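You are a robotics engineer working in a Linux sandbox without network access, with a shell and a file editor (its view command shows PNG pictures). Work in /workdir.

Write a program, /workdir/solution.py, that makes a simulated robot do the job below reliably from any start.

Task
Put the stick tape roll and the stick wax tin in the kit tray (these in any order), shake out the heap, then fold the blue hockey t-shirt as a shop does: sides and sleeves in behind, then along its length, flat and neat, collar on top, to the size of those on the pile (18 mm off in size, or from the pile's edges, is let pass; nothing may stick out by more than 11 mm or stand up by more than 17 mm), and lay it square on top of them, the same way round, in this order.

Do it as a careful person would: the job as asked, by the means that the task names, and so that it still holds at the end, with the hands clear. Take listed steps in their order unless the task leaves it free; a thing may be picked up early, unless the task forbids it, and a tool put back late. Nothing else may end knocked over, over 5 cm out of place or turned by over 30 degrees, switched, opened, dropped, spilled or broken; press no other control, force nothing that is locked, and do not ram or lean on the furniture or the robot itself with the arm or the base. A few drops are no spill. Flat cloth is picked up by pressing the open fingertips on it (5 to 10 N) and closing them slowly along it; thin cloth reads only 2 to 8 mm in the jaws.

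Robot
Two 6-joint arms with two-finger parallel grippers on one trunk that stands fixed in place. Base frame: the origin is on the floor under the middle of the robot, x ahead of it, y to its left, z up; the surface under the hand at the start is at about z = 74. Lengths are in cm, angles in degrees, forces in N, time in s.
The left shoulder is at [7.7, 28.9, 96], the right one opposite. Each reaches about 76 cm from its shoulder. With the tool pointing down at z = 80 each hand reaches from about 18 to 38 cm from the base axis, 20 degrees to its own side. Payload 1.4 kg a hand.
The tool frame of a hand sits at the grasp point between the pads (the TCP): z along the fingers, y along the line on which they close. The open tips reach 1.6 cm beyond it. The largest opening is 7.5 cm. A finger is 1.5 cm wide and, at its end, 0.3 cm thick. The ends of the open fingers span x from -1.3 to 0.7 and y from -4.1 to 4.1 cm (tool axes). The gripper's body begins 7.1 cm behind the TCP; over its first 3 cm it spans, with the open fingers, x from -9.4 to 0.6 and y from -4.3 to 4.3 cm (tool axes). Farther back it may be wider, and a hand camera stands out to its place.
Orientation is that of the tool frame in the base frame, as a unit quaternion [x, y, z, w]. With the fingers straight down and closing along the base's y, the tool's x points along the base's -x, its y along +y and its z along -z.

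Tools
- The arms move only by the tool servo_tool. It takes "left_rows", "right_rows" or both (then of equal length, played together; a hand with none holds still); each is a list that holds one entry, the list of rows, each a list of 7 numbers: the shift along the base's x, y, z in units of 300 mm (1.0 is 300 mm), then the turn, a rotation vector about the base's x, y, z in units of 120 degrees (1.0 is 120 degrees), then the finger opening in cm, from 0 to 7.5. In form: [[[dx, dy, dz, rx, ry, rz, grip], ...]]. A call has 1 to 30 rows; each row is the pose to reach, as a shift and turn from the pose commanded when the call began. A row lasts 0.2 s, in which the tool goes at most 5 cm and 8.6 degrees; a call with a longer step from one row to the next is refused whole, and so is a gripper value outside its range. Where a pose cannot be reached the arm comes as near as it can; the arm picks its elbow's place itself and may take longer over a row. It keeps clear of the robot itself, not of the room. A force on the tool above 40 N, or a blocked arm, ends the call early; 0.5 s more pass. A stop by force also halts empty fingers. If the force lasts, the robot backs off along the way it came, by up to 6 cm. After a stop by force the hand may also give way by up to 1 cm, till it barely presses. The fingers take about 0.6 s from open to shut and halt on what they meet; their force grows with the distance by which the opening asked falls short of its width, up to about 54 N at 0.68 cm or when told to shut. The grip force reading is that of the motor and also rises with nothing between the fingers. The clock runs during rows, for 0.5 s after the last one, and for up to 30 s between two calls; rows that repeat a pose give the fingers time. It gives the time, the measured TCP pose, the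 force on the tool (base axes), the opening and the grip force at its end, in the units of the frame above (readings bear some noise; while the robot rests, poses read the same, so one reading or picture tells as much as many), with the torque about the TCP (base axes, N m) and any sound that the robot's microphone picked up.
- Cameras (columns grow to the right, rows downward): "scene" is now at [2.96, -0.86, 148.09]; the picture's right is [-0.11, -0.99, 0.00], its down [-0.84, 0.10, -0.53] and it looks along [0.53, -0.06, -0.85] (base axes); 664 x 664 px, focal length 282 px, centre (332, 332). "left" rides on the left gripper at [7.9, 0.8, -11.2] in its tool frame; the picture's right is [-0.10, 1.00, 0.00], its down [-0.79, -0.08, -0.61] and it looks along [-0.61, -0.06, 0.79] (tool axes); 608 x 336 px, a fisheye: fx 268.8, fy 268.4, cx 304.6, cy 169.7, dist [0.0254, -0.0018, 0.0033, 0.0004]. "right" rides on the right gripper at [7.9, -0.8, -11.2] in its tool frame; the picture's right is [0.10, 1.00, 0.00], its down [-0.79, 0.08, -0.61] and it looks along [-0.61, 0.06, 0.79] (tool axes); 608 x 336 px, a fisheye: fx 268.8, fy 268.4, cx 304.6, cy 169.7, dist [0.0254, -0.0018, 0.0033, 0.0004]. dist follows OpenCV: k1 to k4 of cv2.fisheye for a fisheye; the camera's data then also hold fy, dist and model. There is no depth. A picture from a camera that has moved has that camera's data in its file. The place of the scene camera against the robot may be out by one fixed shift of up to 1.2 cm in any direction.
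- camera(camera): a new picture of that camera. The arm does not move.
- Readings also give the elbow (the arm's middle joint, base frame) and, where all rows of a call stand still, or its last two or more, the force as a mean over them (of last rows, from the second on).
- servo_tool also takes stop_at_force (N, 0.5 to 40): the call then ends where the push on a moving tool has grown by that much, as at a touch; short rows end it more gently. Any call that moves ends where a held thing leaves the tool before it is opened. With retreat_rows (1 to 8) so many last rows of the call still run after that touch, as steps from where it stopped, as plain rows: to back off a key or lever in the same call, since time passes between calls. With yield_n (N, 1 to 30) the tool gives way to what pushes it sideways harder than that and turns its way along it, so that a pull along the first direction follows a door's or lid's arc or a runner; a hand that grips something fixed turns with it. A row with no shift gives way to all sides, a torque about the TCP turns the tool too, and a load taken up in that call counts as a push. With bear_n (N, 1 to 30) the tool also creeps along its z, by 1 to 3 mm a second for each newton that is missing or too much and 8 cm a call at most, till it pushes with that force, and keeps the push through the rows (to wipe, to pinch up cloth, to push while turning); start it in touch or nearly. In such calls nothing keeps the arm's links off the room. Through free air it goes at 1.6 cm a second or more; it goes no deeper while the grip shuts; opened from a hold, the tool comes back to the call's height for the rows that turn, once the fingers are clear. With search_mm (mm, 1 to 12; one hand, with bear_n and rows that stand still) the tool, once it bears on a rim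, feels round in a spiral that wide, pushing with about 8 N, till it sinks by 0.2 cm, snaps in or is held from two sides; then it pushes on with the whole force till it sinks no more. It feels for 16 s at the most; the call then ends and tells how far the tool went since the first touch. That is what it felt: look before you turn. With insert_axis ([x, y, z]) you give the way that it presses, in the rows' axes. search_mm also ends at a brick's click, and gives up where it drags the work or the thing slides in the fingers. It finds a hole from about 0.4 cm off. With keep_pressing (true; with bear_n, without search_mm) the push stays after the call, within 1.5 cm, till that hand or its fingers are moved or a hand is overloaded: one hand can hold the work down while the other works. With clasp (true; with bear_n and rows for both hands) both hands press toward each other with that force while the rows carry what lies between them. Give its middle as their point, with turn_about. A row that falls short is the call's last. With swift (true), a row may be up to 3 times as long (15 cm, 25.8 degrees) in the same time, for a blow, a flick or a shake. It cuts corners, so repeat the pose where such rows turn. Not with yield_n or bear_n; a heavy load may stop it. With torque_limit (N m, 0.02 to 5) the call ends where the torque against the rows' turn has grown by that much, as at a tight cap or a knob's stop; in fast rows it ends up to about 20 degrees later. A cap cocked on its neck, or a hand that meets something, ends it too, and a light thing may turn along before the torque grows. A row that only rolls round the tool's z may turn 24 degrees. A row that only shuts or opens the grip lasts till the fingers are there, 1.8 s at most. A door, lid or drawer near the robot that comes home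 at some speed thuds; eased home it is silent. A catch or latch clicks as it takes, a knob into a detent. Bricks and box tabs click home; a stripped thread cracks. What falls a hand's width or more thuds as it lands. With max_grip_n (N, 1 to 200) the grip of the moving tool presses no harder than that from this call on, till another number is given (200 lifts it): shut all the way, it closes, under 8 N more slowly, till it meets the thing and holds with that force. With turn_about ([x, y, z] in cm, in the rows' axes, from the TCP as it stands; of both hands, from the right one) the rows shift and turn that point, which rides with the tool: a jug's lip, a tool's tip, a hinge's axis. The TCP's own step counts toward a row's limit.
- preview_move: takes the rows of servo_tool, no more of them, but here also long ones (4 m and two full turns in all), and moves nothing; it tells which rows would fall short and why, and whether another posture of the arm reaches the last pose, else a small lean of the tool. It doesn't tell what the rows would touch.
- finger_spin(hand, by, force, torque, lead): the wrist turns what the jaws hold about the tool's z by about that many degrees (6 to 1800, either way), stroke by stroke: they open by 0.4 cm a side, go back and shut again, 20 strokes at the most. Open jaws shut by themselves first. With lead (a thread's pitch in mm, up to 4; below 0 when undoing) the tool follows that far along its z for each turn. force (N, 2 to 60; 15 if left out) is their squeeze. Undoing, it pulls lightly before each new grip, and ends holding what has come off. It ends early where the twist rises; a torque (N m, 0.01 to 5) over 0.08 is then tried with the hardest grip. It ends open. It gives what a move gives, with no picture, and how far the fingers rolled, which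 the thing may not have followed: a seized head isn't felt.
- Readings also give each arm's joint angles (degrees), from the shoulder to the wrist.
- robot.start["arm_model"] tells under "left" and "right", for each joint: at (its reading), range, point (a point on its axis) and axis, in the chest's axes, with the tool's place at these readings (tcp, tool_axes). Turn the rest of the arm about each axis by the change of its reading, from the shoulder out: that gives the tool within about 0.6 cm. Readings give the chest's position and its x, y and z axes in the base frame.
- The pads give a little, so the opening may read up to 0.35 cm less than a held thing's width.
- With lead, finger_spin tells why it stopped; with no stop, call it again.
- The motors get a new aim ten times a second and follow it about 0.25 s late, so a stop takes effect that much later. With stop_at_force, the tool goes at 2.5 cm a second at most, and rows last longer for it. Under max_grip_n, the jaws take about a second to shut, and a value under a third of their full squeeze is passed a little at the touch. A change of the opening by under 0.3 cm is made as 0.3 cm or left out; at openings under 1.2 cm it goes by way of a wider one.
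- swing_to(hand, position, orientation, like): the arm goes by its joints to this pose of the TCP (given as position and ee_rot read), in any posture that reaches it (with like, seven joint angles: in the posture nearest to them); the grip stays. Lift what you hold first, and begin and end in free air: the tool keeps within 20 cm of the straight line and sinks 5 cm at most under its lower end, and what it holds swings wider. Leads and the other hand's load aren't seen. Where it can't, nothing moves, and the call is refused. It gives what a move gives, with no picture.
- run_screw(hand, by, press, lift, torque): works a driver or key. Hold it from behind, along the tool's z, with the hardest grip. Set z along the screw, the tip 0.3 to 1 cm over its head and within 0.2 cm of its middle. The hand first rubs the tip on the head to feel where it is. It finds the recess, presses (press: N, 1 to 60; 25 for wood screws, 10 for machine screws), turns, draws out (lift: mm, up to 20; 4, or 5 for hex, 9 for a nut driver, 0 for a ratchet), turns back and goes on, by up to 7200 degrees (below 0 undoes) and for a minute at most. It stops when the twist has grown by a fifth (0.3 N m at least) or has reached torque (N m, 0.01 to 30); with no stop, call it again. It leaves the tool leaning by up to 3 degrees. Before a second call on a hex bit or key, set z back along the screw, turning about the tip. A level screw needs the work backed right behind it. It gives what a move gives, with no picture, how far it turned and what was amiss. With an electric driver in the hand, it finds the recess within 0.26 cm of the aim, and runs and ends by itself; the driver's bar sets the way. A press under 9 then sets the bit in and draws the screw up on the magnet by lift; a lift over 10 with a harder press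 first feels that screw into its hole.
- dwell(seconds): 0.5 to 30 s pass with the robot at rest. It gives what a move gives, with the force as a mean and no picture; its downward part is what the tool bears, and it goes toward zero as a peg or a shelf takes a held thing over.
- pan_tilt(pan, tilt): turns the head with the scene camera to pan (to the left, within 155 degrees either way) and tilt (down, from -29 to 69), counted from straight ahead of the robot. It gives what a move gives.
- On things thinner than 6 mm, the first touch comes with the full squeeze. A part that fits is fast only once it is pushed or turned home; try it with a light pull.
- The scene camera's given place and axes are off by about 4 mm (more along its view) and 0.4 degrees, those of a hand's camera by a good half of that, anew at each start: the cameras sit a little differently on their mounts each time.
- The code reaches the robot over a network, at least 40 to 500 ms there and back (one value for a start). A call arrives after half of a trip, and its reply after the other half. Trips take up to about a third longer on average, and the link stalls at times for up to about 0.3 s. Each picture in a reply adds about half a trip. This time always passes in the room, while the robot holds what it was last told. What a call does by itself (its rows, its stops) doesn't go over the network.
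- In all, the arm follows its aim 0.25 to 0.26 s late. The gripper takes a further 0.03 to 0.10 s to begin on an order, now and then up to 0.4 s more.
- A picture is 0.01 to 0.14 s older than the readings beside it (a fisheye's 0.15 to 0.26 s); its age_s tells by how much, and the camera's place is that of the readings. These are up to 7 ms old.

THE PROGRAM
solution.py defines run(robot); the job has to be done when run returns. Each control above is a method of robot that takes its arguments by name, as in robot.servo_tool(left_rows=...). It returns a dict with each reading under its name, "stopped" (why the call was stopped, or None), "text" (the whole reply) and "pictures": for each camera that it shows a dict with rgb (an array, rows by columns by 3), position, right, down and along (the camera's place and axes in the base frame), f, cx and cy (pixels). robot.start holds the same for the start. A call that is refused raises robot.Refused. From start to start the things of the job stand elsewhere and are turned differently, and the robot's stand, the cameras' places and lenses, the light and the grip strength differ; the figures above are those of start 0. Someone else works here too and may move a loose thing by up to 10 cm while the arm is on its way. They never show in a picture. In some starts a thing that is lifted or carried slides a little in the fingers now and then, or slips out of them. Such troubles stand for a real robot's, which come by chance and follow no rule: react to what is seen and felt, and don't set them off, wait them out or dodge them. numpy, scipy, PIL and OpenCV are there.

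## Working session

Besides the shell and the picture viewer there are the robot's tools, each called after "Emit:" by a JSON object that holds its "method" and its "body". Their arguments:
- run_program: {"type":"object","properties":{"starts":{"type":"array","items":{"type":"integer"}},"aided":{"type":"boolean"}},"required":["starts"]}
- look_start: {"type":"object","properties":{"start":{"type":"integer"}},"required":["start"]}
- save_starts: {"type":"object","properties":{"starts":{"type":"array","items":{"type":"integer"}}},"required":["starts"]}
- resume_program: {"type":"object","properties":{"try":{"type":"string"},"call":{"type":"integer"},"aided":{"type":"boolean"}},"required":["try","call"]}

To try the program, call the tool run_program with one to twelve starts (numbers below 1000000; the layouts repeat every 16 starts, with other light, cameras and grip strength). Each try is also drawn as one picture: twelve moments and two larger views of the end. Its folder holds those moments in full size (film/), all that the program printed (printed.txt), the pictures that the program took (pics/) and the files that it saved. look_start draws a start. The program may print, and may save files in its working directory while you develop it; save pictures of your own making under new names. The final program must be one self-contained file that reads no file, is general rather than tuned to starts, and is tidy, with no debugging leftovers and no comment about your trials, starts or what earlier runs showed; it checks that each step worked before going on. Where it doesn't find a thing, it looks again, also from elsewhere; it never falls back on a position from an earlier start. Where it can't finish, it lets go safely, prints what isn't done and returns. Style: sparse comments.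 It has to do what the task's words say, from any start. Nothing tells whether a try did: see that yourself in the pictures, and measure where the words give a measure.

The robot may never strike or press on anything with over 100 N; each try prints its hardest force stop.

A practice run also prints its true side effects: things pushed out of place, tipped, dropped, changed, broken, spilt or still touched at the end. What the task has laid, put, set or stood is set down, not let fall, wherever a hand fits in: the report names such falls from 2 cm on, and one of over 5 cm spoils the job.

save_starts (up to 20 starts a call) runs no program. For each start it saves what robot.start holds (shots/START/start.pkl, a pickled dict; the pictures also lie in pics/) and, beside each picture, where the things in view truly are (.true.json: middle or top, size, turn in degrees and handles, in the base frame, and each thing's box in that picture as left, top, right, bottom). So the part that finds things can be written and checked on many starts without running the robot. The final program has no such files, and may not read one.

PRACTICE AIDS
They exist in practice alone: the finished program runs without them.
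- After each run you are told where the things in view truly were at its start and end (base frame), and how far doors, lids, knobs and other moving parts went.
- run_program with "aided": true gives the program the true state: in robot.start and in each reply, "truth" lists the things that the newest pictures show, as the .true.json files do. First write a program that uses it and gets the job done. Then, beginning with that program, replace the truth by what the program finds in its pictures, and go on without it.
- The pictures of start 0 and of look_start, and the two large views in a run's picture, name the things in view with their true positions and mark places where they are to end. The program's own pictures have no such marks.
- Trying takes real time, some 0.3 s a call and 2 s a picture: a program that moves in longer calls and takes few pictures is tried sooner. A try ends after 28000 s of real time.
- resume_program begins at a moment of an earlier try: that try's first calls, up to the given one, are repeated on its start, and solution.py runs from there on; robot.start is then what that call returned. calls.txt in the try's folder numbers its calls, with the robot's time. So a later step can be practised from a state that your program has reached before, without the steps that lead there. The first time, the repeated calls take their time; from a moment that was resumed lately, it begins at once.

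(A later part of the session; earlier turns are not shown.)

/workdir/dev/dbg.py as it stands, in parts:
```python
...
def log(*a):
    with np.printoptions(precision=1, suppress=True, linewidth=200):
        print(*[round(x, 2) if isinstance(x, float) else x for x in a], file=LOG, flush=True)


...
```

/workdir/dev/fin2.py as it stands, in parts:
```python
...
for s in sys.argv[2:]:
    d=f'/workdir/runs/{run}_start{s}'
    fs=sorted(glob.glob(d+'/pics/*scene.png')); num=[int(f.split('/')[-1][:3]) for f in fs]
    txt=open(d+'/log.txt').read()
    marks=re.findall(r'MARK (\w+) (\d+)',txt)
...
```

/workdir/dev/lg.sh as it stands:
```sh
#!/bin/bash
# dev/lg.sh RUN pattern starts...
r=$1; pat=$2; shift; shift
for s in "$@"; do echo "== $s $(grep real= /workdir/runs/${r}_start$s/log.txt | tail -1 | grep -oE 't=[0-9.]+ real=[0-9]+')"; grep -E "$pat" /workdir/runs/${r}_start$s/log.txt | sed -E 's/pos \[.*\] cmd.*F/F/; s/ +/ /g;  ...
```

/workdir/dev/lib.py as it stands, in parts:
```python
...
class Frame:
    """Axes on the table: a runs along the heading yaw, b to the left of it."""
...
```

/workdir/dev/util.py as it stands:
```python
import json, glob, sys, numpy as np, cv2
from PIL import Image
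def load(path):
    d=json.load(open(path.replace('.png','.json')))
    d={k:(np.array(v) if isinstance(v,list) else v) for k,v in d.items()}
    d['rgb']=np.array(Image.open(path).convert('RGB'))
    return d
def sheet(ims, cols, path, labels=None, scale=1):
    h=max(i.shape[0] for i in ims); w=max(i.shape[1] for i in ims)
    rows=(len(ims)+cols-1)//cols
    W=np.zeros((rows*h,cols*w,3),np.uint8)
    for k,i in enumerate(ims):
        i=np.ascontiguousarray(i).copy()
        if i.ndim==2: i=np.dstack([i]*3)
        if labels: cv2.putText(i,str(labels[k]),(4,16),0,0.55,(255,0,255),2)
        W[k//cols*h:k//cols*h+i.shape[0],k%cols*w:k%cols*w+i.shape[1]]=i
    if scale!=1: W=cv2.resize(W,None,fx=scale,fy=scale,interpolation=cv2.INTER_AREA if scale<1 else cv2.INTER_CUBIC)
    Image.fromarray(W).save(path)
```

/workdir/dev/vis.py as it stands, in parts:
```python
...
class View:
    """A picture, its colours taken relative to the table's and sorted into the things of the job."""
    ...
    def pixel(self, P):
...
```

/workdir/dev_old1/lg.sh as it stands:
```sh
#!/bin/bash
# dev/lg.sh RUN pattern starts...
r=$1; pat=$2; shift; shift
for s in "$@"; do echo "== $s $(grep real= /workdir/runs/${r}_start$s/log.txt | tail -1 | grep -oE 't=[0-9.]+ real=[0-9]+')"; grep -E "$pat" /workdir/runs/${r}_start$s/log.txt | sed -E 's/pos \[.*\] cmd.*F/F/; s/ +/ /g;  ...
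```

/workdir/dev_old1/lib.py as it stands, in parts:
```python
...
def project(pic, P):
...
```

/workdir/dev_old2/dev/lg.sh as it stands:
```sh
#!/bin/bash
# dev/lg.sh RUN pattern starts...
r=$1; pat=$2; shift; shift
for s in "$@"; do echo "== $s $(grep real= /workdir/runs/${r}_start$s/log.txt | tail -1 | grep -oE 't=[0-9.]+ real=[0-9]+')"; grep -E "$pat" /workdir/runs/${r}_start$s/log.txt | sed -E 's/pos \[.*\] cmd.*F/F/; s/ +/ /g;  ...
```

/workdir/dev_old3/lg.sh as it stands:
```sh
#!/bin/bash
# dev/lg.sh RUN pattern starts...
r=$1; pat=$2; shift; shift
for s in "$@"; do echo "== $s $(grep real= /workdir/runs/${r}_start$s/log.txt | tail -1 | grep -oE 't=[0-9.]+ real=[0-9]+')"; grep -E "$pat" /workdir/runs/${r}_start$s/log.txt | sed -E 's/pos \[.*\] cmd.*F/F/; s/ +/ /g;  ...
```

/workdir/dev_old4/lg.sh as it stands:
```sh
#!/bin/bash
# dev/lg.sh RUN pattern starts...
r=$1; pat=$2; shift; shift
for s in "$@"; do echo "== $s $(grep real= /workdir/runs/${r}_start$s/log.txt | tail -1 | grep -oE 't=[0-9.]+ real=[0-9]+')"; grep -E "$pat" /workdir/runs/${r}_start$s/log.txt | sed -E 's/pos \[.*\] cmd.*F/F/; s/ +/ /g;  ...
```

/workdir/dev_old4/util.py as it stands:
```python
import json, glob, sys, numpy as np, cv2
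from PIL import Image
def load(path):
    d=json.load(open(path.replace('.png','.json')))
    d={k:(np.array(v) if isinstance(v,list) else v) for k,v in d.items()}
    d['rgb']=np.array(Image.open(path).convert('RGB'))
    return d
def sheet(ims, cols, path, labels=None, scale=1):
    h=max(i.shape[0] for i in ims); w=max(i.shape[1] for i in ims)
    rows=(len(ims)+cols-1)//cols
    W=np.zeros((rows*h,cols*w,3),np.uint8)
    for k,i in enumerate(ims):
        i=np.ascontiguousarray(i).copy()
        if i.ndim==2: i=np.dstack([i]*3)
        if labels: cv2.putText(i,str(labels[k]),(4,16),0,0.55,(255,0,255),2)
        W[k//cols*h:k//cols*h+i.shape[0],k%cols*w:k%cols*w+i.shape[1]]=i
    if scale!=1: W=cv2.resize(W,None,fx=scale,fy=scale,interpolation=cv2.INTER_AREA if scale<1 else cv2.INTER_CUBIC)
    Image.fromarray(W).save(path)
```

```bash
cd /workdir; cat dev/moves.py dev/dbg.py
```

```text
# ---------------------------------------------------------------- handling cloth

HOVER = 2.8
PITCHES = (0, 6, -6, 12, -12, 18, -18, 24, 29, 33, 37, 40, 43)


def can_stand(A, hand, p, R, spare=0.0):
    """Whether the fingertips can come down at p, and spare cm farther out."""
    at = xyz(p + A.offset[hand], TABLE) - TIP * R[:, 2]
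    camera = at + R @ CAMERA
    if A.tray and camera[2] < TABLE + 7 and distance_to_box(A.tray, TRAY, camera) < 3.5:
        return False
    return all(margin(hand, at + d, R) >= 2.5 for d in (xyz(spare * dirv(radial(hand, at)), 0), HOVER * UP - [1.4, 0, 0]))


def stance(A, hand, points, yaw, slack=40):
    """Cost and tool axes for the fingertips to stand level at the points, closing across the line of yaw or nearly."""
    points, found = np.reshape(points, (-1, 2)), [(math.inf, None)]
    for off in range(-slack, slack + 1, 10):
        for facing in (yaw + off, yaw + off + 180):
            turned = abs(wrap(facing - radial(hand, points.mean(0))))
            for pitch, spare in ((pitch, spare) for spare in (2.0, 0.7) for pitch in PITCHES if turned < 112):
                R = tool(facing, pitch)
                if all(can_stand(A, hand, p, R, spare) for p in points):
                    gap = min(gap_between(**{**A.cmd, hand: (xyz(p + A.offset[hand], TABLE) - TIP * R[:, 2], R)}) for p in points)
                    cost = abs(off) * min(1, 45 / slack) ** 2 + 0.8 * abs(pitch) + 0.1 * turned - 15 * spare + 20 * max(3 - gap, 0)
                    found.append((cost, R))
                    break
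    return min(found, key=lambda f: f[0])


def pitch_of(R):
    return math.degrees(math.asin(R[:2, 2] @ dirv(yaw_of(R))))


def sight(A, hand, p, mask, height, trust):
    """Learns how far from the scene camera's places the hand finds the cloth, trusting the distance in part."""
    shift, misfit = shift_of_outline(A.close_up(hand), mask, p, A.offset[hand], height + A.floor[hand])
    facing = dirv(yaw_of(A.cmd[hand][1]))
    log('  outline', hand, 'at', p, 'was', A.offset[hand], 'now', shift, 'misfit', misfit, 'pitch', pitch_of(A.cmd[hand][1]), 'yaw', heading(facing))  # DEV
    found = misfit < 0.9 and norm(shift) < 6
    if found:
        A.offset[hand] = shift + facing * (facing @ (A.offset[hand] - shift)) * (1 - trust)
    return found


def touch(A, hand, p, R, opening, mask=None, thick=0.3, force=6, tilt=0):
    """Sets the open fingertips on the cloth at p, the hand's camera correcting the place. Returns where they are."""
    if R is None:
        raise Trouble('the cloth is out of reach')
    over = xyz(p + A.offset[hand], TABLE + thick + HOVER) - TIP * R[:, 2]
    if norm(over - A.cmd[hand][0]) < 6:
        A.move(hand, over, R, opening, n=2)
    else:
        A.travel({hand: (over, R, opening)}, clear=TABLE + 10 + 2 * thick)
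    if mask is not None and not sight(A, hand, p, mask, thick, np.interp(pitch_of(R), (10, 40), (1, 0.35))) and thick < 0.5:
        raise Trouble('the t-shirt is not where it was')
    steeper = (tool(yaw_of(R), pitch) for pitch in np.arange(pitch_of(R), 47, 2))
    R = rot(xyz(dirv(yaw_of(R)), 0), tilt) @ next((R2 for R2 in steeper if can_stand(A, hand, p, R2, 1.2)), R)
    aim = xyz(p + A.offset[hand] - 1.8 * R[:2, 2], TABLE + A.floor[hand] + 0.6)
    low = A.tip(hand) + aim - A.felt_tip(hand) - TIP * R[:, 2]
    before = A.last[hand + '_ft_force'][2]
    for again in (False, True):
        rows = A.line(hand, A.cmd[hand][0] + (2.0 + thick) * UP) if again else []
        A.play({hand: rows + [(low + lift * UP, R, opening) for lift in (1.2 + thick, 0.6, 0)]})
        for _ in range(3):
            A.play({hand: [A.now(hand)] * 4}, bear_n=force)
            if A.last[hand + '_ft_force'][2] - before > 0.4 * force:
                break
        A.floor[hand] = float(np.clip(A.felt_tip(hand)[2] - TABLE - 0.2, -0.3, 1.2))
        if mask is None or thick > 1.3 or not sight(A, hand, p, mask, thick, 0.8):
            return p
        miss = p + A.offset[hand] - A.felt_tip(hand)[:2]
        state(A, hand, 'touch'); log('    miss', miss, 'along, across', Frame((0, 0), yaw_of(R)).local(miss))  # DEV
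        if again or norm(miss) < 0.9:
            return p - miss
        low = low + xyz(miss, 0)


def holds(A, hand):
    return A.grip[hand] == 0 and 0.03 < A.width(hand) < 2.5


def pinch(A, hand, p, yaw, inward, mask, opening=2.8, thick=0.3, least=0.15, **leeway):
    """Pinches the cloth at p; after a miss, farther in, wider and tilted. Returns the point that the inner finger took."""
    usual = A.offset[hand]
    for force, tilt, enough in ((6, 0, least), (8, 5, least), (8, -5, least / 2), (10, 0, 0)):
        R = stance(A, hand, p, yaw, **leeway)[1]
        taken = touch(A, hand, p, R, opening, mask, thick, force, tilt)
        at, R = A.cmd[hand]
        openings = [*np.arange(opening - 0.6, 1.25, -0.6), 0, 0]
        A.play({hand: [(at + 0.02 * (-1) ** i * UP, R, g) for i, g in enumerate(openings)]}, bear_n=force)
        state(A, hand, 'shut')  # DEV
        at = A.cmd[hand][0]
        for lift in (0.0, 0.5, 1.0):
            if A.width(hand) > 0.03 and (A.last[hand + '_grasp_force'] < 30 or A.width(hand) > 1.5):
                A.move(hand, at + lift * UP, grip=0, n=3)
                state(A, hand, 'wait')  # DEV
        state(A, hand, 'closed' if holds(A, hand) and A.width(hand) >= enough else f'MISS{tilt}')  # DEV
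        if holds(A, hand) and A.width(hand) >= enough:
            A.offset[hand] = (A.offset[hand] + usual) / 2
            return taken + R[:2, 1] * np.sign(R[:2, 1] @ inward) * opening / 2
        A.move(hand, grip=opening)
        p, opening = p + inward, min(opening + 0.4, 7.5)
    raise Trouble('the cloth does not come up in the fingers')


def make_way(A, hand, shift=(0, 0)):
    """Raises what the hand holds a little and leans the wrist out of the other arm's way."""
    p, R = A.cmd[hand]
    A.move(hand, *giving_way(hand, p + xyz(shift, 2.0), tool(yaw_of(R)), 28), n=3)


def check_hold(A, hands):
    if not all(holds(A, h) for h in hands):
        raise Trouble('the cloth has slipped from the fingers')


def carry(A, paths, step=3.5, **options):
    for _ in range(3):
        whole = A.glide(paths, step, **options)
        check_hold(A, paths)
        if whole or max(norm(A.felt_tip(h) - points[-1]) for h, (points, _) in paths.items()) < 3.5:
            return
        if 'force' in str(A.last['stopped']):
            break
        paths = {h: ([p for p in points if norm(p - points[-1]) <= norm(A.tip(h) - points[-1])], R) for h, (points, R) in paths.items()}
    raise Trouble('the move with the cloth was cut short')


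def nudge(A, shifts, step=1.5):
    carry(A, {h: ([A.tip(h) + shift], A.cmd[h][1]) for h, shift in shifts.items()}, step)


def to_height(A, hand, height):
    return UP * (TABLE + A.floor[hand] + height - A.felt_tip(hand)[2])


def let_go(A, onward, opening=2.5):
    """Opens, strokes on along the given shifts to uncurl the cloth's end, and lifts."""
    rows = {}
    for h, shift in onward.items():
        tip, R = A.tip(h), A.cmd[h][1]
        way = [tip + xyz(shift, 0) * k + UP * z for k, z in ((0.5, 0.1), (1, 0.4), (1.2, 3), (1.2, 7))]
        rows[h] = [(*A.cmd[h], opening)] + [(*tip_pose(h, p, R, 1.0), opening) for p in way]
    A.play(kept_apart(rows) if len(rows) == 2 else rows)


def set_down(A, hands, height=3.0):
    if hands:
        A.glide({h: ([A.tip(h) + UP * min(to_height(A, h, height)[2], -0.1)], A.cmd[h][1]) for h in hands})
        let_go(A, {h: (0, 0) for h in hands}, 4.0)


def slide(A, start, end):
    """Presses on the folded cloth at start and draws it over the table."""
    options = {h: stance(A, h, [start, *through([start, end], n=3)], heading(end - start), 30) for h in SIDE}
    hand = min(options, key=lambda h: options[h][0])
    touch(A, hand, start, options[hand][1], 7.0, force=4)
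    at, R = A.cmd[hand]
    A.play({hand: [(at + xyz(p - start, 0), R, 7.0) for p in through([start, end + 1.5 * unit(end - start)], 1.8)]}, bear_n=4)
    state(A, hand, 'slid'); log('    wanted', end + A.offset[hand])  # DEV
    A.play({hand: [(*tip_pose(hand, A.tip(hand) + z * UP, A.cmd[hand][1], 1.0), 7.0) for z in (2, 6)]})


import os, time, traceback
LOG = open('log.txt', 'a') if __name__ != 'lib' else None
T0 = time.time()
START = int(os.getcwd().split('start')[-1].split('_')[0]) if 'start' in os.getcwd() else 0


def log(*a):
    with np.printoptions(precision=1, suppress=True, linewidth=200):
        print(*[round(x, 2) if isinstance(x, float) else x for x in a], file=LOG, flush=True)


def state(A, hand, tag=''):
    r = A.last
    log(f"{tag:8s} t={r['clock']:.1f} real={time.time() - T0:.0f}", hand, 'tip', A.felt_tip(hand), 'cmd', A.tip(hand), 'F', r[hand + '_ft_force'], 'w', r[hand + '_width'], 'gf', r[hand + '_grasp_force'], r['stopped'] or '')


def keep(A, tag):
    import json
    from PIL import Image
    if not hasattr(A, 'pic'): return
    os.makedirs('tags', exist_ok=True)
    name = f"tags/{int(A.last['clock']):04d}_{tag}_{A.pic[0]}"
    Image.fromarray(A.pic[1]['rgb']).save(name + '.png')
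    json.dump({k: (v.tolist() if isinstance(v, np.ndarray) else v) for k, v in A.pic[1].items() if k != 'rgb'}, open(name + '.json', 'w'), default=str)


def side_view(A, centre, bearings, distance, height, tag):
    if not OPT.get('sides'): return
    for b in bearings:
        R = tool(b, 45); p = xyz(centre - distance * dirv(b), TABLE + height) - TIP * R[:, 2]
        if margin('right', p, R) > 3 and margin('right', p + 6 * UP, R) > 1 and (p + R @ CAMERA)[0] > 18:
            A.travel({'right': (p, R, 7.5)}, clear=TABLE + 13); A.last = A.robot.dwell(seconds=0.5); A.picture('right'); keep(A, tag)
            return True


def press_test(A, F):
    if not OPT.get('press'): return
    for a, b in OPT['press']:
        p = F(a, b); R = stance(A, 'right', p, F.yaw, 90)[1]
        if R is None: continue
        A.travel({'right': (xyz(p + A.offset['right'], TABLE + 9.5) - TIP * R[:, 2], R, 7.0)}, clear=TABLE + 12)
        A.move('right', A.cmd['right'][0] - 4.0 * UP, n=4, stop_at_force=10)
        A.play({'right': [A.now('right')] * 4}, bear_n=5); state(A, 'right', 'press')
        A.move('right', A.cmd['right'][0] + 7.0 * UP, n=3)
        facts(A, 'pressed', True)


def facts(A, tag='', shoot=False):
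    if shoot:
        A.picture('scene')
    keep(A, tag)
    sh = [t for t in getattr(A, 'truth', None) or [] if 'blue' in t['name']]
    if sh:
        pts = np.array(sh[0]['own_corners'] + [sh[0]['neck']])
        log('  PTS', tag, f"t={A.last['clock']:.0f}", ' '.join('%s(%.1f,%.1f,%.1f)' % (n, *p) for n, p in zip('hR hL sL sR nk'.split(), pts)), 'top', sh[0]['top_z'])


import pickle
RUN = int(os.getcwd().split('/')[-1][:3]) if os.getcwd().split('/')[-1][:3].isdigit() else 0


class TimeUp(Exception):
    pass


class Counted:
    def __init__(self, robot, n=0):
        self.r, self.n, self.start, self.Refused = robot, n, robot.start, robot.Refused
        self.limit = OPT.get('real', 1e9)

    def __getattr__(self, name):
        def call(**k):
            if time.time() - T0 > self.limit and name == 'camera' and k['camera'] == 'scene':
                raise TimeUp()
            self.n += 1
            return getattr(self.r, name)(**k)
        return call


def mark(A, name, *args):
    d = {k: v for k, v in A.__dict__.items() if k not in ('robot', 'last', 'pic')}
    flat = lambda v: ('F', v.o, v.yaw) if hasattr(v, 'yaw') else v
    pickle.dump(({k: flat(v) for k, v in d.items()}, [flat(v) for v in args]), open(f'mark_{A.robot.n}.pkl', 'wb'))
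    log('MARK', name, A.robot.n)
    return args[0] if args else None


def restore(robot, run, n):
    A = Arms(Counted(robot, n))
    d, args = pickle.load(open(f'/workdir/runs/{run}/mark_{n}.pkl', 'rb'))
    full = lambda v: Frame(*v[1:]) if isinstance(v, tuple) and isinstance(v[0], str) else v
    A.__dict__.update({k: full(v) for k, v in d.items()})
    return (A, *map(full, args))


COUNT = {}


def stop_here(A, step):
    COUNT[step.__name__] = COUNT.get(step.__name__, 0) + 1
    return A.last['clock'] > OPT.get('clock', 1e9) or step.__name__ == OPT.get('until') or COUNT.get('shake_out', 0) > OPT.get('shakes', 99)
```

```bash
cd /workdir; cat dev/show.py dev/v2.py; for s in 1 2 3 4 12 15; do ls runs/023_start$s/tags/*pile2_right.png runs/023_start$s/tags/*_pile_right.png runs/023_start$s/tags/*packet_right.png; done > /tmp/l.txt; K=0.85 python3 dev/v2.py 3 $(cat /tmp/l.txt)
```

```text
import sys
exec(open('/workdir/dev/all.py').read())
from util import *
import os
cols=int(sys.argv[1]); ims=[];labs=[]
box=eval(os.environ.get('BOX','(15,85,-65,15)')); res=float(os.environ.get('RES',0.25)); skip=int(os.environ.get('SKIP',1)); only=os.environ.get('ONLY','')
w=int((box[3]-box[2])/res)
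for d in sys.argv[2:]:
    fs=[f for f in sorted(glob.glob(d+'/pics/*.png')) if '/000_' not in f and only in f.split('/')[-1]][skip:] if os.path.isdir(d) else [d]
    if 'PICK' in os.environ: fs=[fs[i] for i in eval(os.environ['PICK']) if -len(fs)<=i<len(fs)]
    for f in fs:
        p=load(f)
        if 'scene' in f and 'RAW' in os.environ:
            x0,y0,x1,y1=eval(os.environ['RAW']); im=cv2.resize(p['rgb'][y0:y1,x0:x1],(w,w*(y1-y0)//(x1-x0)),interpolation=cv2.INTER_CUBIC)
        else:
            im=plan_view(p,z=float(os.environ.get('Z',74.3)),box=box,res=res) if 'scene' in f else cv2.resize(p['rgb'],(w,w*336//608),interpolation=cv2.INTER_AREA)
        ims.append(im); labs.append(f.split('start')[-1].split('/')[0]+' '+f.split('/')[-1][:-4])
    while os.path.isdir(d) and len(ims)%cols and 'FLOW' not in os.environ: ims.append(np.zeros((2,2,3),np.uint8)); labs.append('')
sheet(ims,cols,'/workdir/v/a.png',labs)
"""python3 dev/v2.py cols files..."""
import sys; sys.path.insert(0,'/workdir/dev')
from util import *
import os
fs=[g for f in sys.argv[2:] for g in sorted(glob.glob(f if f.endswith('png') else 'runs/'+f.split(':')[0]+'/pics/'+f.split(':')[1]+'*.png'))]
k=float(os.environ.get('K',0.8))
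sheet([cv2.resize(load(f)['rgb'][:270,50:560],None,fx=k,fy=k,interpolation=cv2.INTER_AREA if k<1 else cv2.INTER_CUBIC) for f in fs],int(sys.argv[1]),'/workdir/v/b.png',[f.split('start')[1].split('/')[0]+' '+f.split('/')[-1][:-4] for f in fs])ls: cannot access 'runs/023_start2/tags/*_pile_right.png': No such file or directory
ls: cannot access 'runs/023_start4/tags/*_pile_right.png': No such file or directory
```

View /workdir/v/b.png

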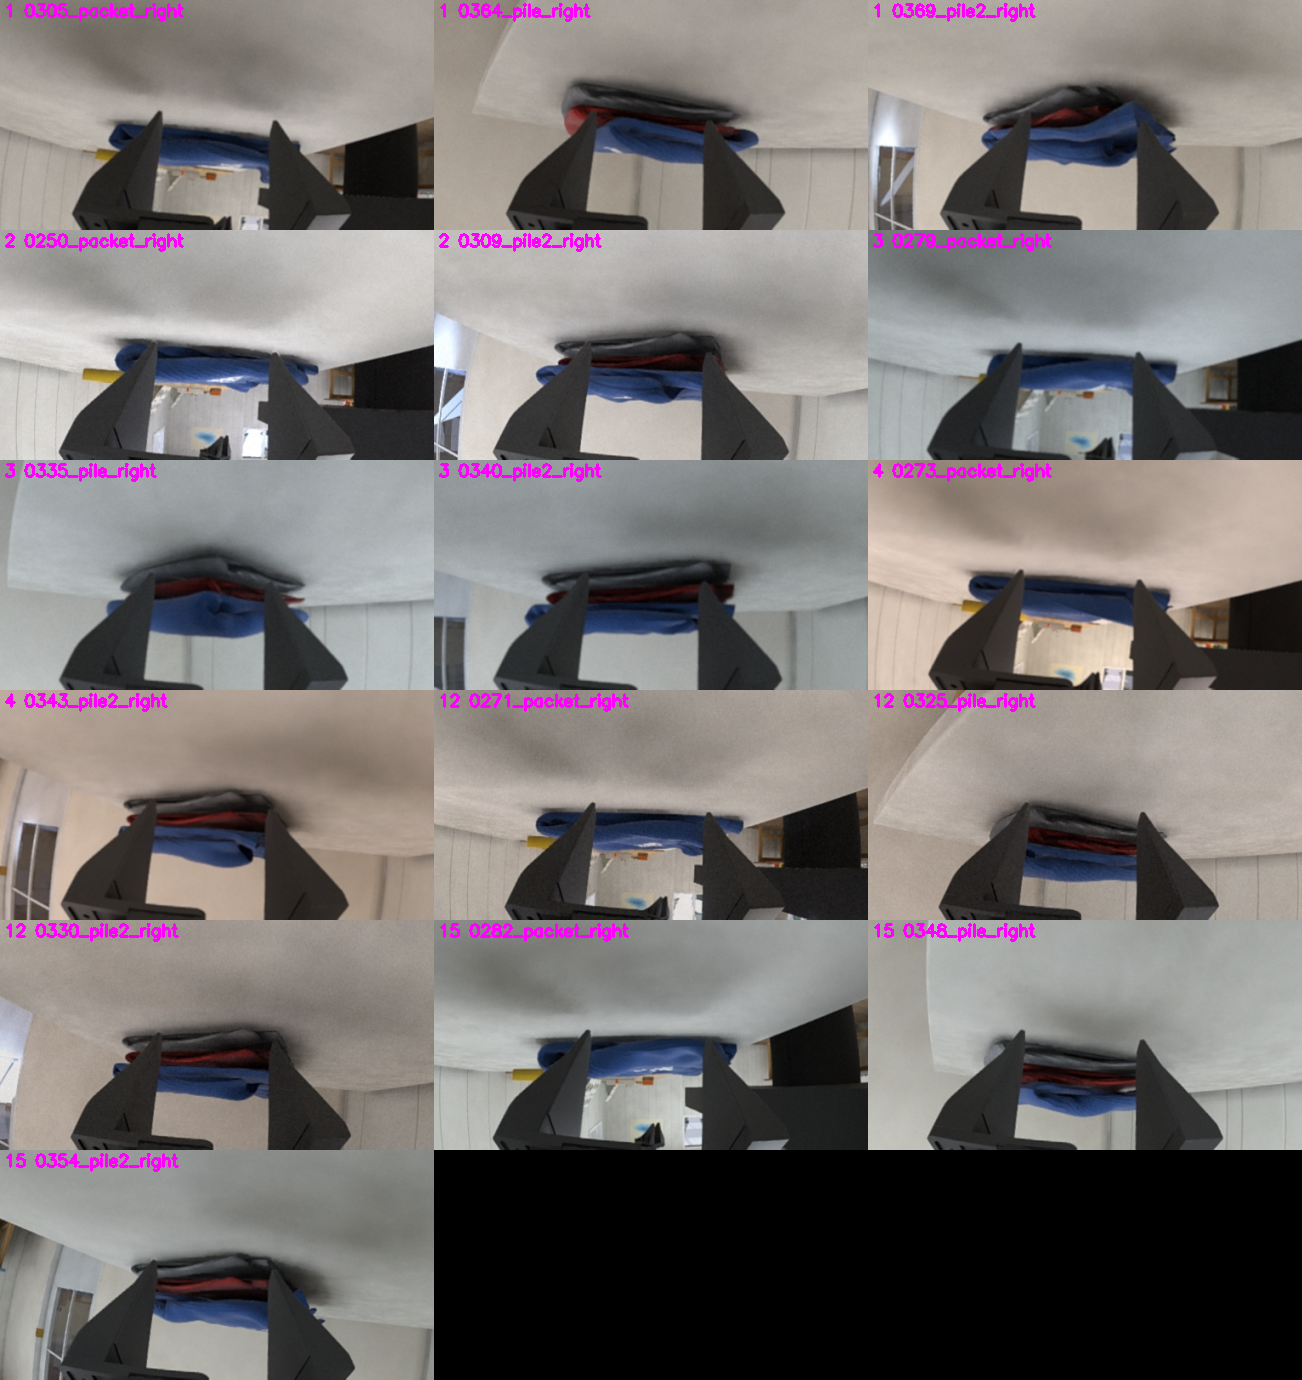

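```bash
cd /workdir; cat /tmp/f3.py; cat > /tmp/f4.py <<'E'
import sys
exec(open('/workdir/dev/all.py').read())
from util import *
import re
run=sys.argv[1]; ims=[];labs=[]
for s in sys.argv[2:]:
    d=f'/workdir/runs/{run}_start{s}'
    txt=open(d+'/log.txt').read()
    m=re.findall(r'PACKET \[ *([-\d.]+) +([-\d.]+) *\] ([-\d.]+).*pile \[ *([-\d.]+) +([-\d.]+) *\] ([-\d.]+)',txt)
    if not m: continue
    x,y,yaw,px,py,pyaw=map(float,m[-1])
    looks=sorted(glob.glob(d+'/tags/*look_scene.png'))
    pk=sorted(glob.glob(d+'/tags/*packet_scene.png'))[-1]
    en=sorted(glob.glob(d+'/tags/*end_scene.png'))
    P=Frame(Frame((x,y),yaw)(12,0),yaw); Q=Frame((px,py),pyaw)
    def cut(f,Fr,z,half=20,res=0.125):
        p=load(f); v=View(p)
        a=np.arange(half,-half,-res); A_,B_=np.meshgrid(a,a,indexing='ij')
        pts=Fr(A_.ravel(),B_.ravel())
        uv=v.project(np.c_[pts,np.full(len(pts),z)]) if hasattr(v,'project') else None
        uv=np.array(uv[0] if isinstance(uv,tuple) else uv,np.float32).reshape(len(a),len(a),2)
        im=cv2.remap(p['rgb'],uv[...,0],uv[...,1],cv2.INTER_CUBIC)
        c=len(a)/2
        for k,col in ((0,(0,255,0)),(1.8,(255,255,0))):
            cv2.rectangle(im,(int(c-(10.2+k)/res),int(c-(11.7+k)/res)),(int(c+(10.2+k)/res),int(c+(11.7+k)/res)),col,1)
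        return im
    ims+= [cut(pk,P,76.0), cut(pk,Q,77.5)]+[cut(f,Q,79.5) for f in en[-1:]]
    labs+=[f'{s} packet',f'{s} pile']+[f'{s} end' for f in en[-1:]]
sheet(ims,6,'/workdir/v/a.png',labs)
E
grep -n "class View" -A45 dev/vis.py | head -90
```

```text
import sys,re
exec(open('/workdir/dev/all.py').read())
ims=[];labs=[]
for s in (2,3,4,12,1,15):
    d=f'/workdir/runs/022_start{s}'
    al=[f for f in sorted(glob.glob(d+'/pics/*.png')) if '/000_' not in f]
    r=[i for i,f in enumerate(al) if 'right' in f]
    end=al[r[-1]-1]
    # packet: last run of right pictures before the tow scenes
    i=r[-2]-1
    while 'scene' in al[i]: i-=1
    lastpinch=i
    while 'scene' not in al[i]: i-=1
    pk=al[i]; down=al[i-2]
    p=load(pk); V=View(p); m=V.cloth(0.6); c=GRID[m].mean(0); R=19
    a,b=np.meshgrid(np.linspace(R,-R,304),np.linspace(R,-R,304),indexing='ij')
    uv=V.pixel(Frame(c,0)(a,b,1.2)).astype(np.float32)
    ims.append(cv2.remap(p['rgb'],uv[...,0],uv[...,1],cv2.INTER_CUBIC)); labs.append(f'{s} '+pk.split('/')[-1][:3])
    ims.append(cv2.resize(load(al[lastpinch])['rgb'][:300,150:450],(304,304))); labs.append('pinch')
    ims.append(cv2.resize(load(al[r[-2]])['rgb'][:300,150:450],(304,304))); labs.append('hold')
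    p=load(end); V=View(p); P=find_pile(View(parked(int(s)%16),arms=PARK))
    uv=V.pixel(P(0,0,5)); x,y=int(uv[0]),int(uv[1])
    ims.append(cv2.resize(p['rgb'][y-65:y+65,x-65:x+65],(304,304),interpolation=cv2.INTER_CUBIC)); labs.append('end')
    a,b=np.meshgrid(np.arange(19,-19,-0.125),np.arange(19,-19,-0.125),indexing='ij')
    uv=V.pixel(P(a,b,5.3)).astype(np.float32)
    im=cv2.remap(p['rgb'],uv[...,0],uv[...,1],cv2.INTER_CUBIC)
    cv2.rectangle(im,(int(152-10.2*8),int(152-11.7*8)),(int(152+10.2*8),int(152+11.7*8)),(0,255,0),1)
    ims.append(im); labs.append('')
sheet(ims,5,'/workdir/v/a.png',labs)
68:class View:
69-    """A picture, its colours taken relative to the table's and sorted into the things of the job."""
70-
71-    def __init__(self, pic, arms=None, fingers=None, white=None):
72-        self.pic = pic
73-        img = cv2.GaussianBlur(pic['rgb'].astype(np.float32), (0, 0), 0.7)
74-        hidden = self.behind_fingers(*fingers) if fingers else self.behind_arms(arms or {})
75-        top = sample(img * ~hidden[..., None], self.pixel(xyz(GRID[60:280:4, ::4], TABLE))).reshape(-1, 3)
76-        pale = top[(top.min(1) > 0.62 * top.max(1)) & (top.max(1) > 70)]
77-        if len(pale) > 60:
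78-            white = np.median(pale[pale.sum(1) >= np.percentile(pale.sum(1), 40)], axis=0)
79-        self.white = np.full(3, 180.0) if white is None else white
80-        self.colour = img / self.white.astype(np.float32)
81-        r, g, b = np.moveaxis(self.colour, -1, 0)
82-        hi, lo = self.colour.max(-1), self.colour.min(-1)
83-        self.masks = {
84-            'blue': (b > 1.5 * r + 0.02) & (b > 1.27 * g),
85-            'teal': (g > 1.08 * r + 0.06) & (b < 1.2 * g) & (b > 0.7 * g) & ~hidden,
86-            'yellow': (b < 0.55 * g) & (g > 0.62 * r) & (r > 0.45),
87-            'red': (r > 1.7 * g + 0.03) & (r > 1.7 * b),
88-            'dark': (hi < 0.45) & (b < 1.35 * r + 0.02) & (r < 1.7 * g + 0.03) & ~hidden,
89-            'pale': (lo > 0.55) & (lo > 0.78 * hi) & ~hidden,
90-            'seen': ~hidden}
91-
92-    def pixel(self, P):
93-        pic = self.pic
94-        x, y, z = ((np.asarray(P, float) - pic['position']) @ pic[axis] for axis in ('right', 'down', 'along'))
95-        scale = 1 / np.maximum(z, 1.0)
96-        if pic.get('model') == 'fisheye':
97-            r = np.maximum(np.hypot(x, y), 1e-9)
98-            t = np.arctan2(r, z)
99-            scale = t * (1 + sum(k * t ** (2 * i + 2) for i, k in enumerate(pic['dist']))) / r
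100-        return np.stack([pic['cx'] + pic['f'] * x * scale, pic['cy'] + pic.get('fy', pic['f']) * y * scale], -1) - 0.5
101-
102-    def covered(self, corners):
103-        out = np.zeros(self.pic['rgb'].shape[:2], np.uint8)
104-        return cv2.fillConvexPoly(out, cv2.convexHull(np.round(self.pixel(corners)).astype(np.int32)), 1) > 0
105-
106-    def behind_arms(self, arms):
107-        out = np.zeros(self.pic['rgb'].shape[:2], bool)
108-        for hand, pose in arms.items():
109-            balls = []
110-            for centre, r in zip(skeleton(hand, *pose), np.minimum(GIRTH, 5.0) + 1.0):
111-                across = unit(np.cross(centre - self.pic['position'], self.pic['down']))
112-                balls.append(centre + r * RING @ [across, unit(np.cross(centre - self.pic['position'], across))])
113-            for i, j in ((0, 1), (1, 4), (10, 4), (4, 5), (5, 6), (6, 8), (6, 9)):
```

```bash
cd /workdir; python3 - <<'E'
s=open('/tmp/f4.py').read()
s=s.replace("uv=v.project(np.c_[pts,np.full(len(pts),z)]) if hasattr(v,'project') else None","uv=v.pixel(np.c_[pts,np.full(len(pts),z)])").replace("half=20,res=0.125","half=19,res=0.14")
open('/tmp/f4.py','w').write(s)
E
python3 /tmp/f4.py 023 1 2 3 4 12 15
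```

```text
(no output)
```

View /workdir/v/a.png

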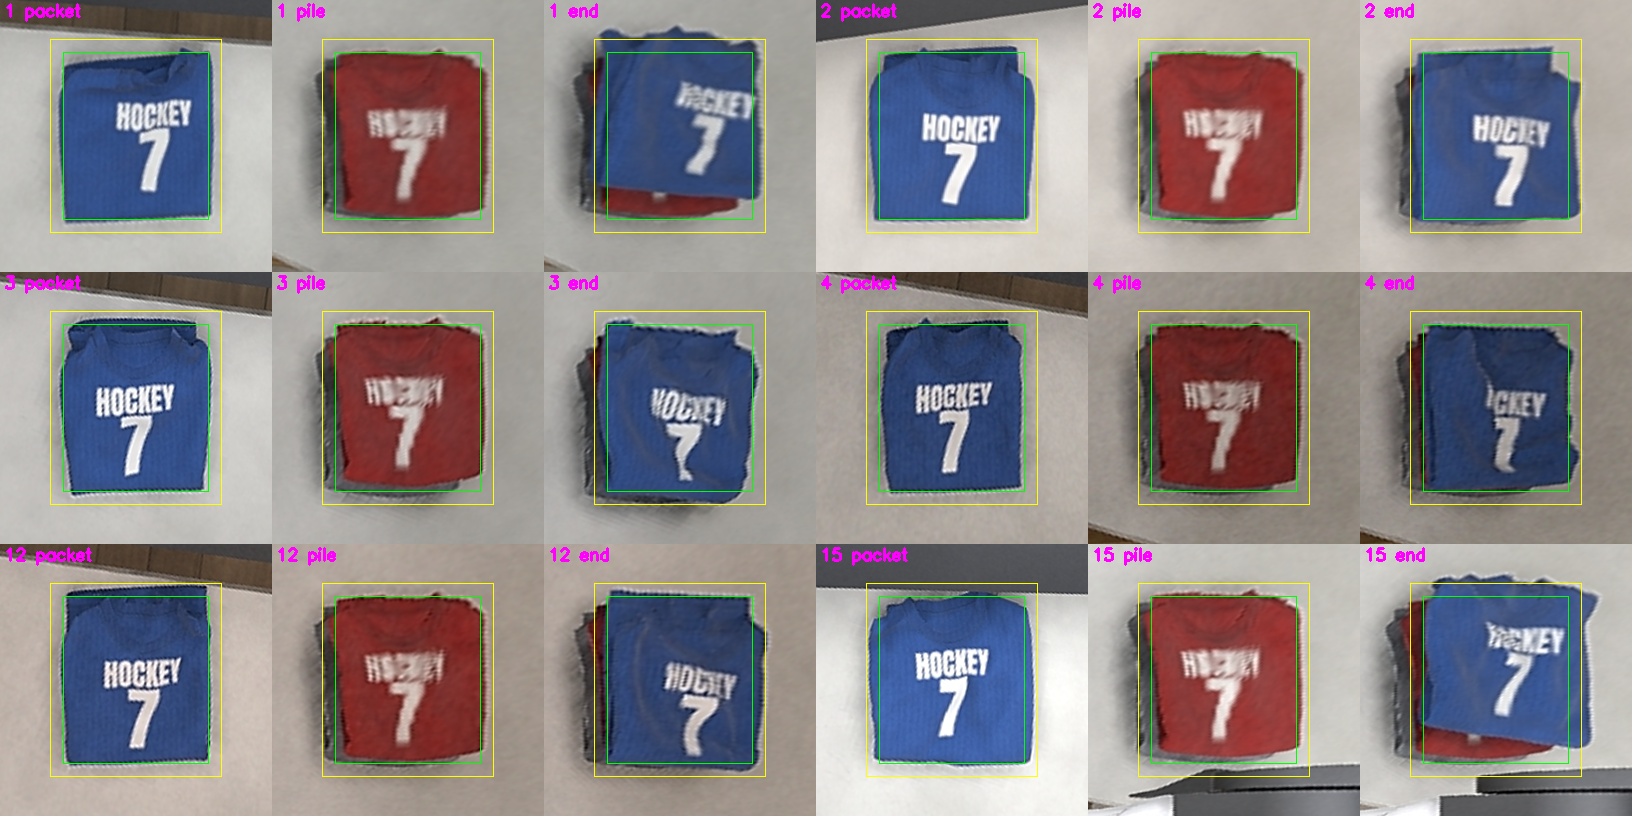

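```bash
cd /workdir; W=175 dev/lg.sh 023 'Error|TROUBLE|MISS|tail|LAID|TAUT|apex|ACROSS|PTS (streak|taut|across)' 5 8 13 14 | cut -c1-170
```

```text
== 5 t=461.8 real=4641
TROUBLE the wax tin is not where it was
 PTS streak t=134 hR(45.4,1.8,74.2) hL(34.1,-6.4,78.2) sL(40.5,-34.6,83.9) sR(37.2,4.3,74.1) nk(42.4,-10.0,76.7) top 90.5
 tail left [40.8 7. ] [40.8 7. 36.2 6.8 32. 3.2]
 PTS streak t=177 hR(45.4,12.5,74.2) hL(49.3,-5.9,75.1) sL(40.9,-5.4,75.5) sR(39.1,28.5,94.8) nk(43.5,16.4,78.3) top 98.0
 tail right [49.2 -5. ] [49.2 -5. 40. -3.8 60.8 4.8]
TAUT 56.69 False 0.4 0.17
 PTS taut t=203 hR(51.8,-4.0,99.7) hL(49.3,-26.7,116.1) sL(51.3,-13.1,91.4) sR(50.8,22.3,115.8) nk(49.8,12.4,99.8) top 120.5
 PTS across t=209 hR(48.1,-3.3,74.6) hL(30.1,-25.4,75.8) sL(56.0,-12.1,74.7) sR(30.2,23.1,75.9) nk(46.2,12.2,74.2) top 79.3
ACROSS 56.69 print 25.06
 apex [ 56.2 -12.5] left shift 6
 apex [53.5 -8. ]
 PTS streak t=244 hR(39.4,-13.4,74.2) hL(44.1,1.6,76.5) sL(42.7,29.5,95.1) sR(40.7,-1.4,74.1) nk(42.4,21.6,75.2) top 98.2
 tail right [ 41. -12.2] [ 41. -12.2 29.2 -4.2 49.5 -0.2]
TAUT 57.72 False 0.25 0.29
 PTS taut t=272 hR(48.9,-28.0,117.9) hL(52.5,-8.6,101.2) sL(53.1,25.0,118.2) sR(44.5,-15.1,89.7) nk(48.7,11.5,95.6) top 122.5
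 PTS across t=278 hR(28.9,-28.3,77.2) hL(46.2,-5.3,75.7) sL(32.9,25.6,76.4) sR(57.8,-11.0,74.7) nk(47.2,15.0,74.5) top 79.7
ACROSS 57.72 print 0.0
 apex [ 58.8 -11. ] right shift 0
TAUT 51.47 True 0.24 0.3
 PTS taut t=303 hR(46.6,-20.8,83.2) hL(45.7,12.8,82.9) sL(53.2,22.3,117.0) sR(50.6,-26.2,120.2) nk(49.9,-1.4,107.3) top 120.7
LAID [23.7 -2.2] 0.5 misfit 1.47 print 0.0 tips [65.8 22.7 76.6] [ 65.8 -26.7 76.8]
TAUT 51.69 True 0.23 0.29
 PTS taut t=327 hR(45.5,-20.3,83.3) hL(46.0,13.9,82.8) sL(53.3,22.8,117.5) sR(50.8,-26.0,120.3) nk(50.3,-1.2,107.6) top 120.8
LAID [23.6 -0.9] 0.0 misfit 1.4 print 0.0 tips [66. 22.4 78.3] [ 65.9 -26. 78.1]
 PTS streak t=357 hR(45.3,-13.2,74.5) hL(38.4,0.5,77.3) sL(43.5,30.2,94.7) sR(49.9,-5.2,74.2) nk(39.0,19.8,74.9) top 97.5
 tail right [ 46.5 -12. ] [ 46.5 -12. 51.2 -7.2 52.5 -4.5]
TAUT 56.01 True 0.22 0.33
 PTS taut t=384 hR(47.4,-28.1,118.0) hL(49.1,-9.0,103.3) sL(53.4,25.4,118.1) sR(50.7,-15.8,88.2) nk(49.5,11.2,95.4) top 122.2
 PTS across t=391 hR(28.1,-28.7,78.5) hL(41.0,-6.9,74.8) sL(33.8,25.5,75.6) sR(58.9,-11.2,74.3) nk(47.5,14.5,74.2) top 79.3
ACROSS 56.01 print 0.0
 apex [ 59.8 -11. ] right shift 0
TAUT 51.15 True 0.22 0.25
== 8 t=433.4 real=4541
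 PTS streak t=117 hR(41.3,3.9,74.2) hL(46.4,-3.8,74.2) sL(40.6,-33.9,88.9) sR(40.0,-17.3,77.4) nk(40.7,-33.1,87.0) top 91.3
 tail left [40.5 4.2] [40.5 4.2 30.5 -0.2 46.8 -3. ]
 PTS streak t=148 hR(36.3,27.9,98.0) hL(39.0,31.3,91.6) sL(44.0,-0.2,75.9) sR(49.2,9.0,74.2) nk(34.5,-3.2,74.5) top 98.7
 tail right [39.5 -4. ] [39.5 -4. 31.5 -0.8 50. 2.8]
TAUT 43.54 True 0.24 0.31
 PTS taut t=173 hR(47.3,17.7,117.8) hL(52.7,19.6,114.1) sL(57.6,-15.1,101.9) sR(55.5,-6.0,93.2) nk(50.1,-23.4,114.6) top 121.5
 PTS streak t=189 hR(45.9,6.1,74.5) hL(50.7,0.3,74.4) sL(37.7,-32.2,76.1) sR(39.9,-14.8,74.2) nk(37.3,-29.1,93.0) top 97.7
 tail left [46.2 6.8] [46.2 6.8 53. 1.2 36.5 0.5]
TAUT 43.07 True 0.31 0.31
 PTS taut t=214 hR(47.6,17.0,117.0) hL(54.2,20.7,113.9) sL(56.0,-15.8,100.2) sR(55.0,-4.2,92.8) nk(49.8,-21.6,114.3) top 123.4
 PTS streak t=229 hR(35.7,28.6,96.0) hL(35.9,31.3,90.0) sL(48.0,3.0,74.6) sR(43.6,9.6,74.1) nk(41.7,-2.6,74.4) top 98.0
 tail right [36.8 -3. ] [36.8 -3. 46. -1.8 32.2 1. ]
TAUT 42.06 True 0.27 0.37
 PTS taut t=265 hR(48.0,16.7,116.2) hL(49.5,19.8,111.9) sL(55.3,-14.2,96.0) sR(48.5,-11.9,103.5) nk(49.7,-23.5,115.2) top 122.1
 PTS streak t=281 hR(37.9,-0.9,74.5) hL(49.3,4.2,74.2) sL(34.1,-20.5,74.5) sR(36.5,-24.9,76.6) nk(37.4,-31.4,95.2) top 98.2
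 tail left [50.8 5.2] [50.8 5.2 36.8 2. 36. -2.8]
TAUT 48.43 True 0.2 0.34
 PTS taut t=319 hR(46.1,13.1,96.2) hL(48.4,18.5,117.0) sL(56.7,-4.5,96.8) sR(50.6,-19.5,98.6) nk(51.0,-25.4,114.5) top 120.8
 PTS across t=325 hR(47.6,14.2,74.2) hL(27.8,19.5,77.6) sL(49.6,-4.5,75.0) sR(45.2,-19.5,75.1) nk(30.0,-25.1,74.9) top 79.1
ACROSS 48.43 print 0.0
 apex [49.8 -3. ] left shift 0
 PTS streak t=361 hR(36.9,-7.8,74.1) hL(39.6,4.3,74.8) sL(40.2,27.9,96.3) sR(31.3,-12.5,75.0) nk(41.5,9.9,77.5) top 97.2
 tail right [ 31.8 -12.5] [ 31.8 -12.5 38.8 -12. 47. -5.2]
TAUT 54.57 True 0.2 0.34
== 13 t=402.6 real=4303
 PTS streak t=105 hR(43.3,0.3,74.4) hL(48.8,-4.5,74.6) sL(41.9,-32.8,88.5) sR(42.8,-18.4,74.7) nk(41.0,-34.1,86.4) top 91.0
 tail left [32.8 -0.2] [32.8 -0.2 44.2 -0.5 48.2 -4.2]
 PTS streak t=138 hR(37.5,29.1,89.8) hL(38.9,33.8,85.9) sL(46.4,-0.4,74.2) sR(49.1,3.4,74.1) nk(35.0,-4.7,74.7) top 98.9
 tail right [39.8 -5.2] [39.8 -5.2 32.5 -3.8 46.8 0. ]
TAUT 42.74 True 0.58 0.34
 PTS taut t=163 hR(48.4,20.5,107.2) hL(53.4,17.3,104.9) sL(53.5,-19.3,99.3) sR(47.1,-14.1,91.6) nk(52.6,-22.9,116.2) top 121.2
 PTS streak t=177 hR(45.1,6.6,74.2) hL(39.8,0.9,74.2) sL(38.1,-32.1,75.6) sR(38.3,-13.5,74.1) nk(40.4,-30.1,93.5) top 97.6
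 tail left [44.2 6.2] [44.2 6.2 49. 4.5 54. 0. ]
TAUT 51.77 True 0.48 0.31
 PTS taut t=211 hR(48.7,21.9,117.5) hL(46.9,8.9,95.3) sL(53.4,-25.6,98.6) sR(47.3,-4.1,97.4) nk(52.5,-25.8,115.4) top 120.9
 PTS across t=217 hR(27.6,22.4,77.8) hL(54.5,9.2,74.9) sL(49.7,-27.7,74.6) sR(48.5,-3.5,74.1) nk(31.3,-26.2,75.0) top 79.2
ACROSS 51.77 print 0.0
 apex [54.5 8.8] left shift 0
MISS0 t=231.7 real=2438 left tip [52.8 7.5 74.4] cmd [52.8 7.4 74.4] F [-2.2, 0.9, 7.7] w 0.0 gf 13.1 
MISS5 t=240.0 real=2584 left tip [51.3 6.6 74.4] cmd [51.3 6.5 74.4] F [0.8, -2.3, 9.1] w 0.0 gf 40.3 
 PTS streak t=264 hR(36.4,8.0,75.9) hL(40.6,28.3,93.4) sL(37.7,4.9,74.6) sR(46.6,-8.9,74.1) nk(32.5,-7.2,75.2) top 97.5
 tail right [27.8 -8.8] [27.8 -8.8 47.5 -8.2 46.5 1.5]
TAUT 54.22 True 0.17 0.24
 PTS taut t=289 hR(41.3,9.9,90.4) hL(51.6,24.1,115.1) sL(54.3,-3.7,97.8) sR(46.8,-24.5,95.1) nk(50.8,-26.0,116.1) top 119.2
 PTS across t=294 hR(52.5,8.9,74.2) hL(30.8,23.7,74.5) sL(45.7,-4.7,75.2) sR(45.3,-26.3,74.2) nk(29.1,-26.6,76.8) top 80.1
ACROSS 54.22 print 0.0
 apex [55. 7.] left shift 0
 PTS streak t=319 hR(38.1,25.7,95.8) hL(30.8,11.4,75.7) sL(46.9,-6.6,74.1) sR(35.1,2.4,79.1) nk(44.6,-9.8,77.4) top 97.3
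 tail right [ 47.2 -10. ] [ 47.2 -10. 37. -7.8 32.2 2. ]
TAUT 57.35 False 0.22 0.26
 PTS taut t=349 hR(49.7,20.3,119.2) hL(46.9,1.1,106.1) sL(60.6,-22.5,99.2) sR(50.1,-7.7,98.6) nk(50.4,-28.1,117.7) top 121.2
 PTS across t=355 hR(28.7,21.3,78.5) hL(29.8,1.1,74.2) sL(47.3,-21.5,74.2) sR(37.2,-6.6,75.6) nk(29.2,-28.7,78.0) top 80.1
ACROSS 57.35 print 0.0
 apex [ 47.5 -21.2] right shift 0
TAUT 58.15 False 0.2 0.32
 PTS taut t=376 hR(48.6,21.8,117.8) hL(45.2,5.9,99.8) sL(50.7,-28.2,117.8) sR(40.0,8.6,85.4) nk(47.7,-17.4,92.2) top 120.8
== 14 t=481.6 real=4422
 PTS streak t=145 hR(48.9,-10.8,74.2) hL(42.4,7.9,75.1) sL(43.6,6.7,74.1) sR(39.2,-32.6,88.7) nk(38.9,-16.3,74.4) top 91.0
 tail left [43.8 8.8] [43.8 8.8 47.2 6. 31.2 0.8]
 PTS streak t=178 hR(35.3,10.8,75.1) hL(37.7,27.2,94.5) sL(36.6,7.0,74.1) sR(45.7,-16.1,74.8) nk(41.8,-4.6,74.2) top 97.1
 tail right [ 47.2 -15. ] [ 47.2 -15. 35.8 -15. 48.5 -6.2]
TAUT 58.87 False 0.18 0.3
 PTS taut t=202 hR(53.2,3.0,98.7) hL(48.7,23.7,117.6) sL(52.7,10.0,86.8) sR(51.4,-28.9,118.4) nk(51.0,-16.5,93.6) top 121.1
 PTS across t=209 hR(46.2,1.0,74.9) hL(29.1,23.6,76.1) sL(56.4,8.0,74.1) sR(30.6,-30.0,77.7) nk(48.0,-18.3,74.2) top 79.2
ACROSS 58.87 print 0.0
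 apex [54.8 -4.2] left shift 0
TAUT 42.08 True 0.18 0.3
 PTS taut t=238 hR(43.5,-16.9,82.6) hL(44.0,13.6,80.6) sL(52.7,20.9,106.6) sR(50.9,-21.7,117.9) nk(52.5,4.9,113.9) top 120.5
 PTS streak t=254 hR(35.6,-2.6,74.3) hL(36.9,9.2,74.2) sL(37.6,31.6,83.1) sR(38.3,-0.7,75.8) nk(43.2,24.6,85.0) top 97.4
 tail right [37. -4.] [37. -4. 49. 3. 31.2 6. ]
TAUT 42.54 True 0.22 0.37
 PTS taut t=287 hR(48.8,-20.7,116.3) hL(53.9,-10.1,94.0) sL(50.4,17.9,105.6) sR(51.1,-21.4,119.5) nk(54.0,4.5,118.0) top 122.4
 PTS streak t=303 hR(38.2,-28.4,96.3) hL(38.1,-17.1,74.2) sL(41.0,4.6,74.7) sR(42.0,-29.0,96.9) nk(44.3,-13.9,77.8) top 98.8
 tail left [42.2 5.2] [ 42.2 5.2 35.8 1.2 62.5 -39.8]
TAUT 50.6 True 0.22 0.3
 PTS taut t=342 hR(49.6,-24.8,116.7) hL(54.4,-5.3,98.2) sL(48.7,20.4,118.2) sR(51.8,-25.3,119.7) nk(47.4,-1.1,112.4) top 122.1
 PTS streak t=358 hR(43.7,-5.9,74.2) hL(48.6,8.8,75.5) sL(37.5,28.8,95.2) sR(32.6,-6.9,74.9) nk(38.7,16.6,76.2) top 97.0
 tail right [47. -8.2] [47. -8.2 31.5 -6.8 38.8 -7.5]
TAUT 46.02 True 0.22 0.18
 PTS taut t=386 hR(49.0,-20.4,108.4) hL(58.2,-3.7,95.1) sL(48.7,18.3,117.8) sR(52.3,-23.5,106.9) nk(51.5,0.0,105.8) top 123.4
 PTS streak t=402 hR(39.5,-25.1,85.6) hL(46.4,-14.3,74.7) sL(36.0,-0.5,74.1) sR(37.9,-27.9,83.8) nk(44.3,-15.3,74.6) top 99.2
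 tail left [35.8 0.2] [ 35.8 0.2 45.2 -1.2 63.5 -39.8]
TAUT 45.71 True 0.52 0.18
```

```bash
cd /workdir; RES=0.36 BOX="(15,85,-50,45)" python3 dev/show.py 6 $(for s in 8 13 14; do ls runs/023_start$s/tags/*{streak,across}_scene.png | sort; done)
```

```text
(no output)
```

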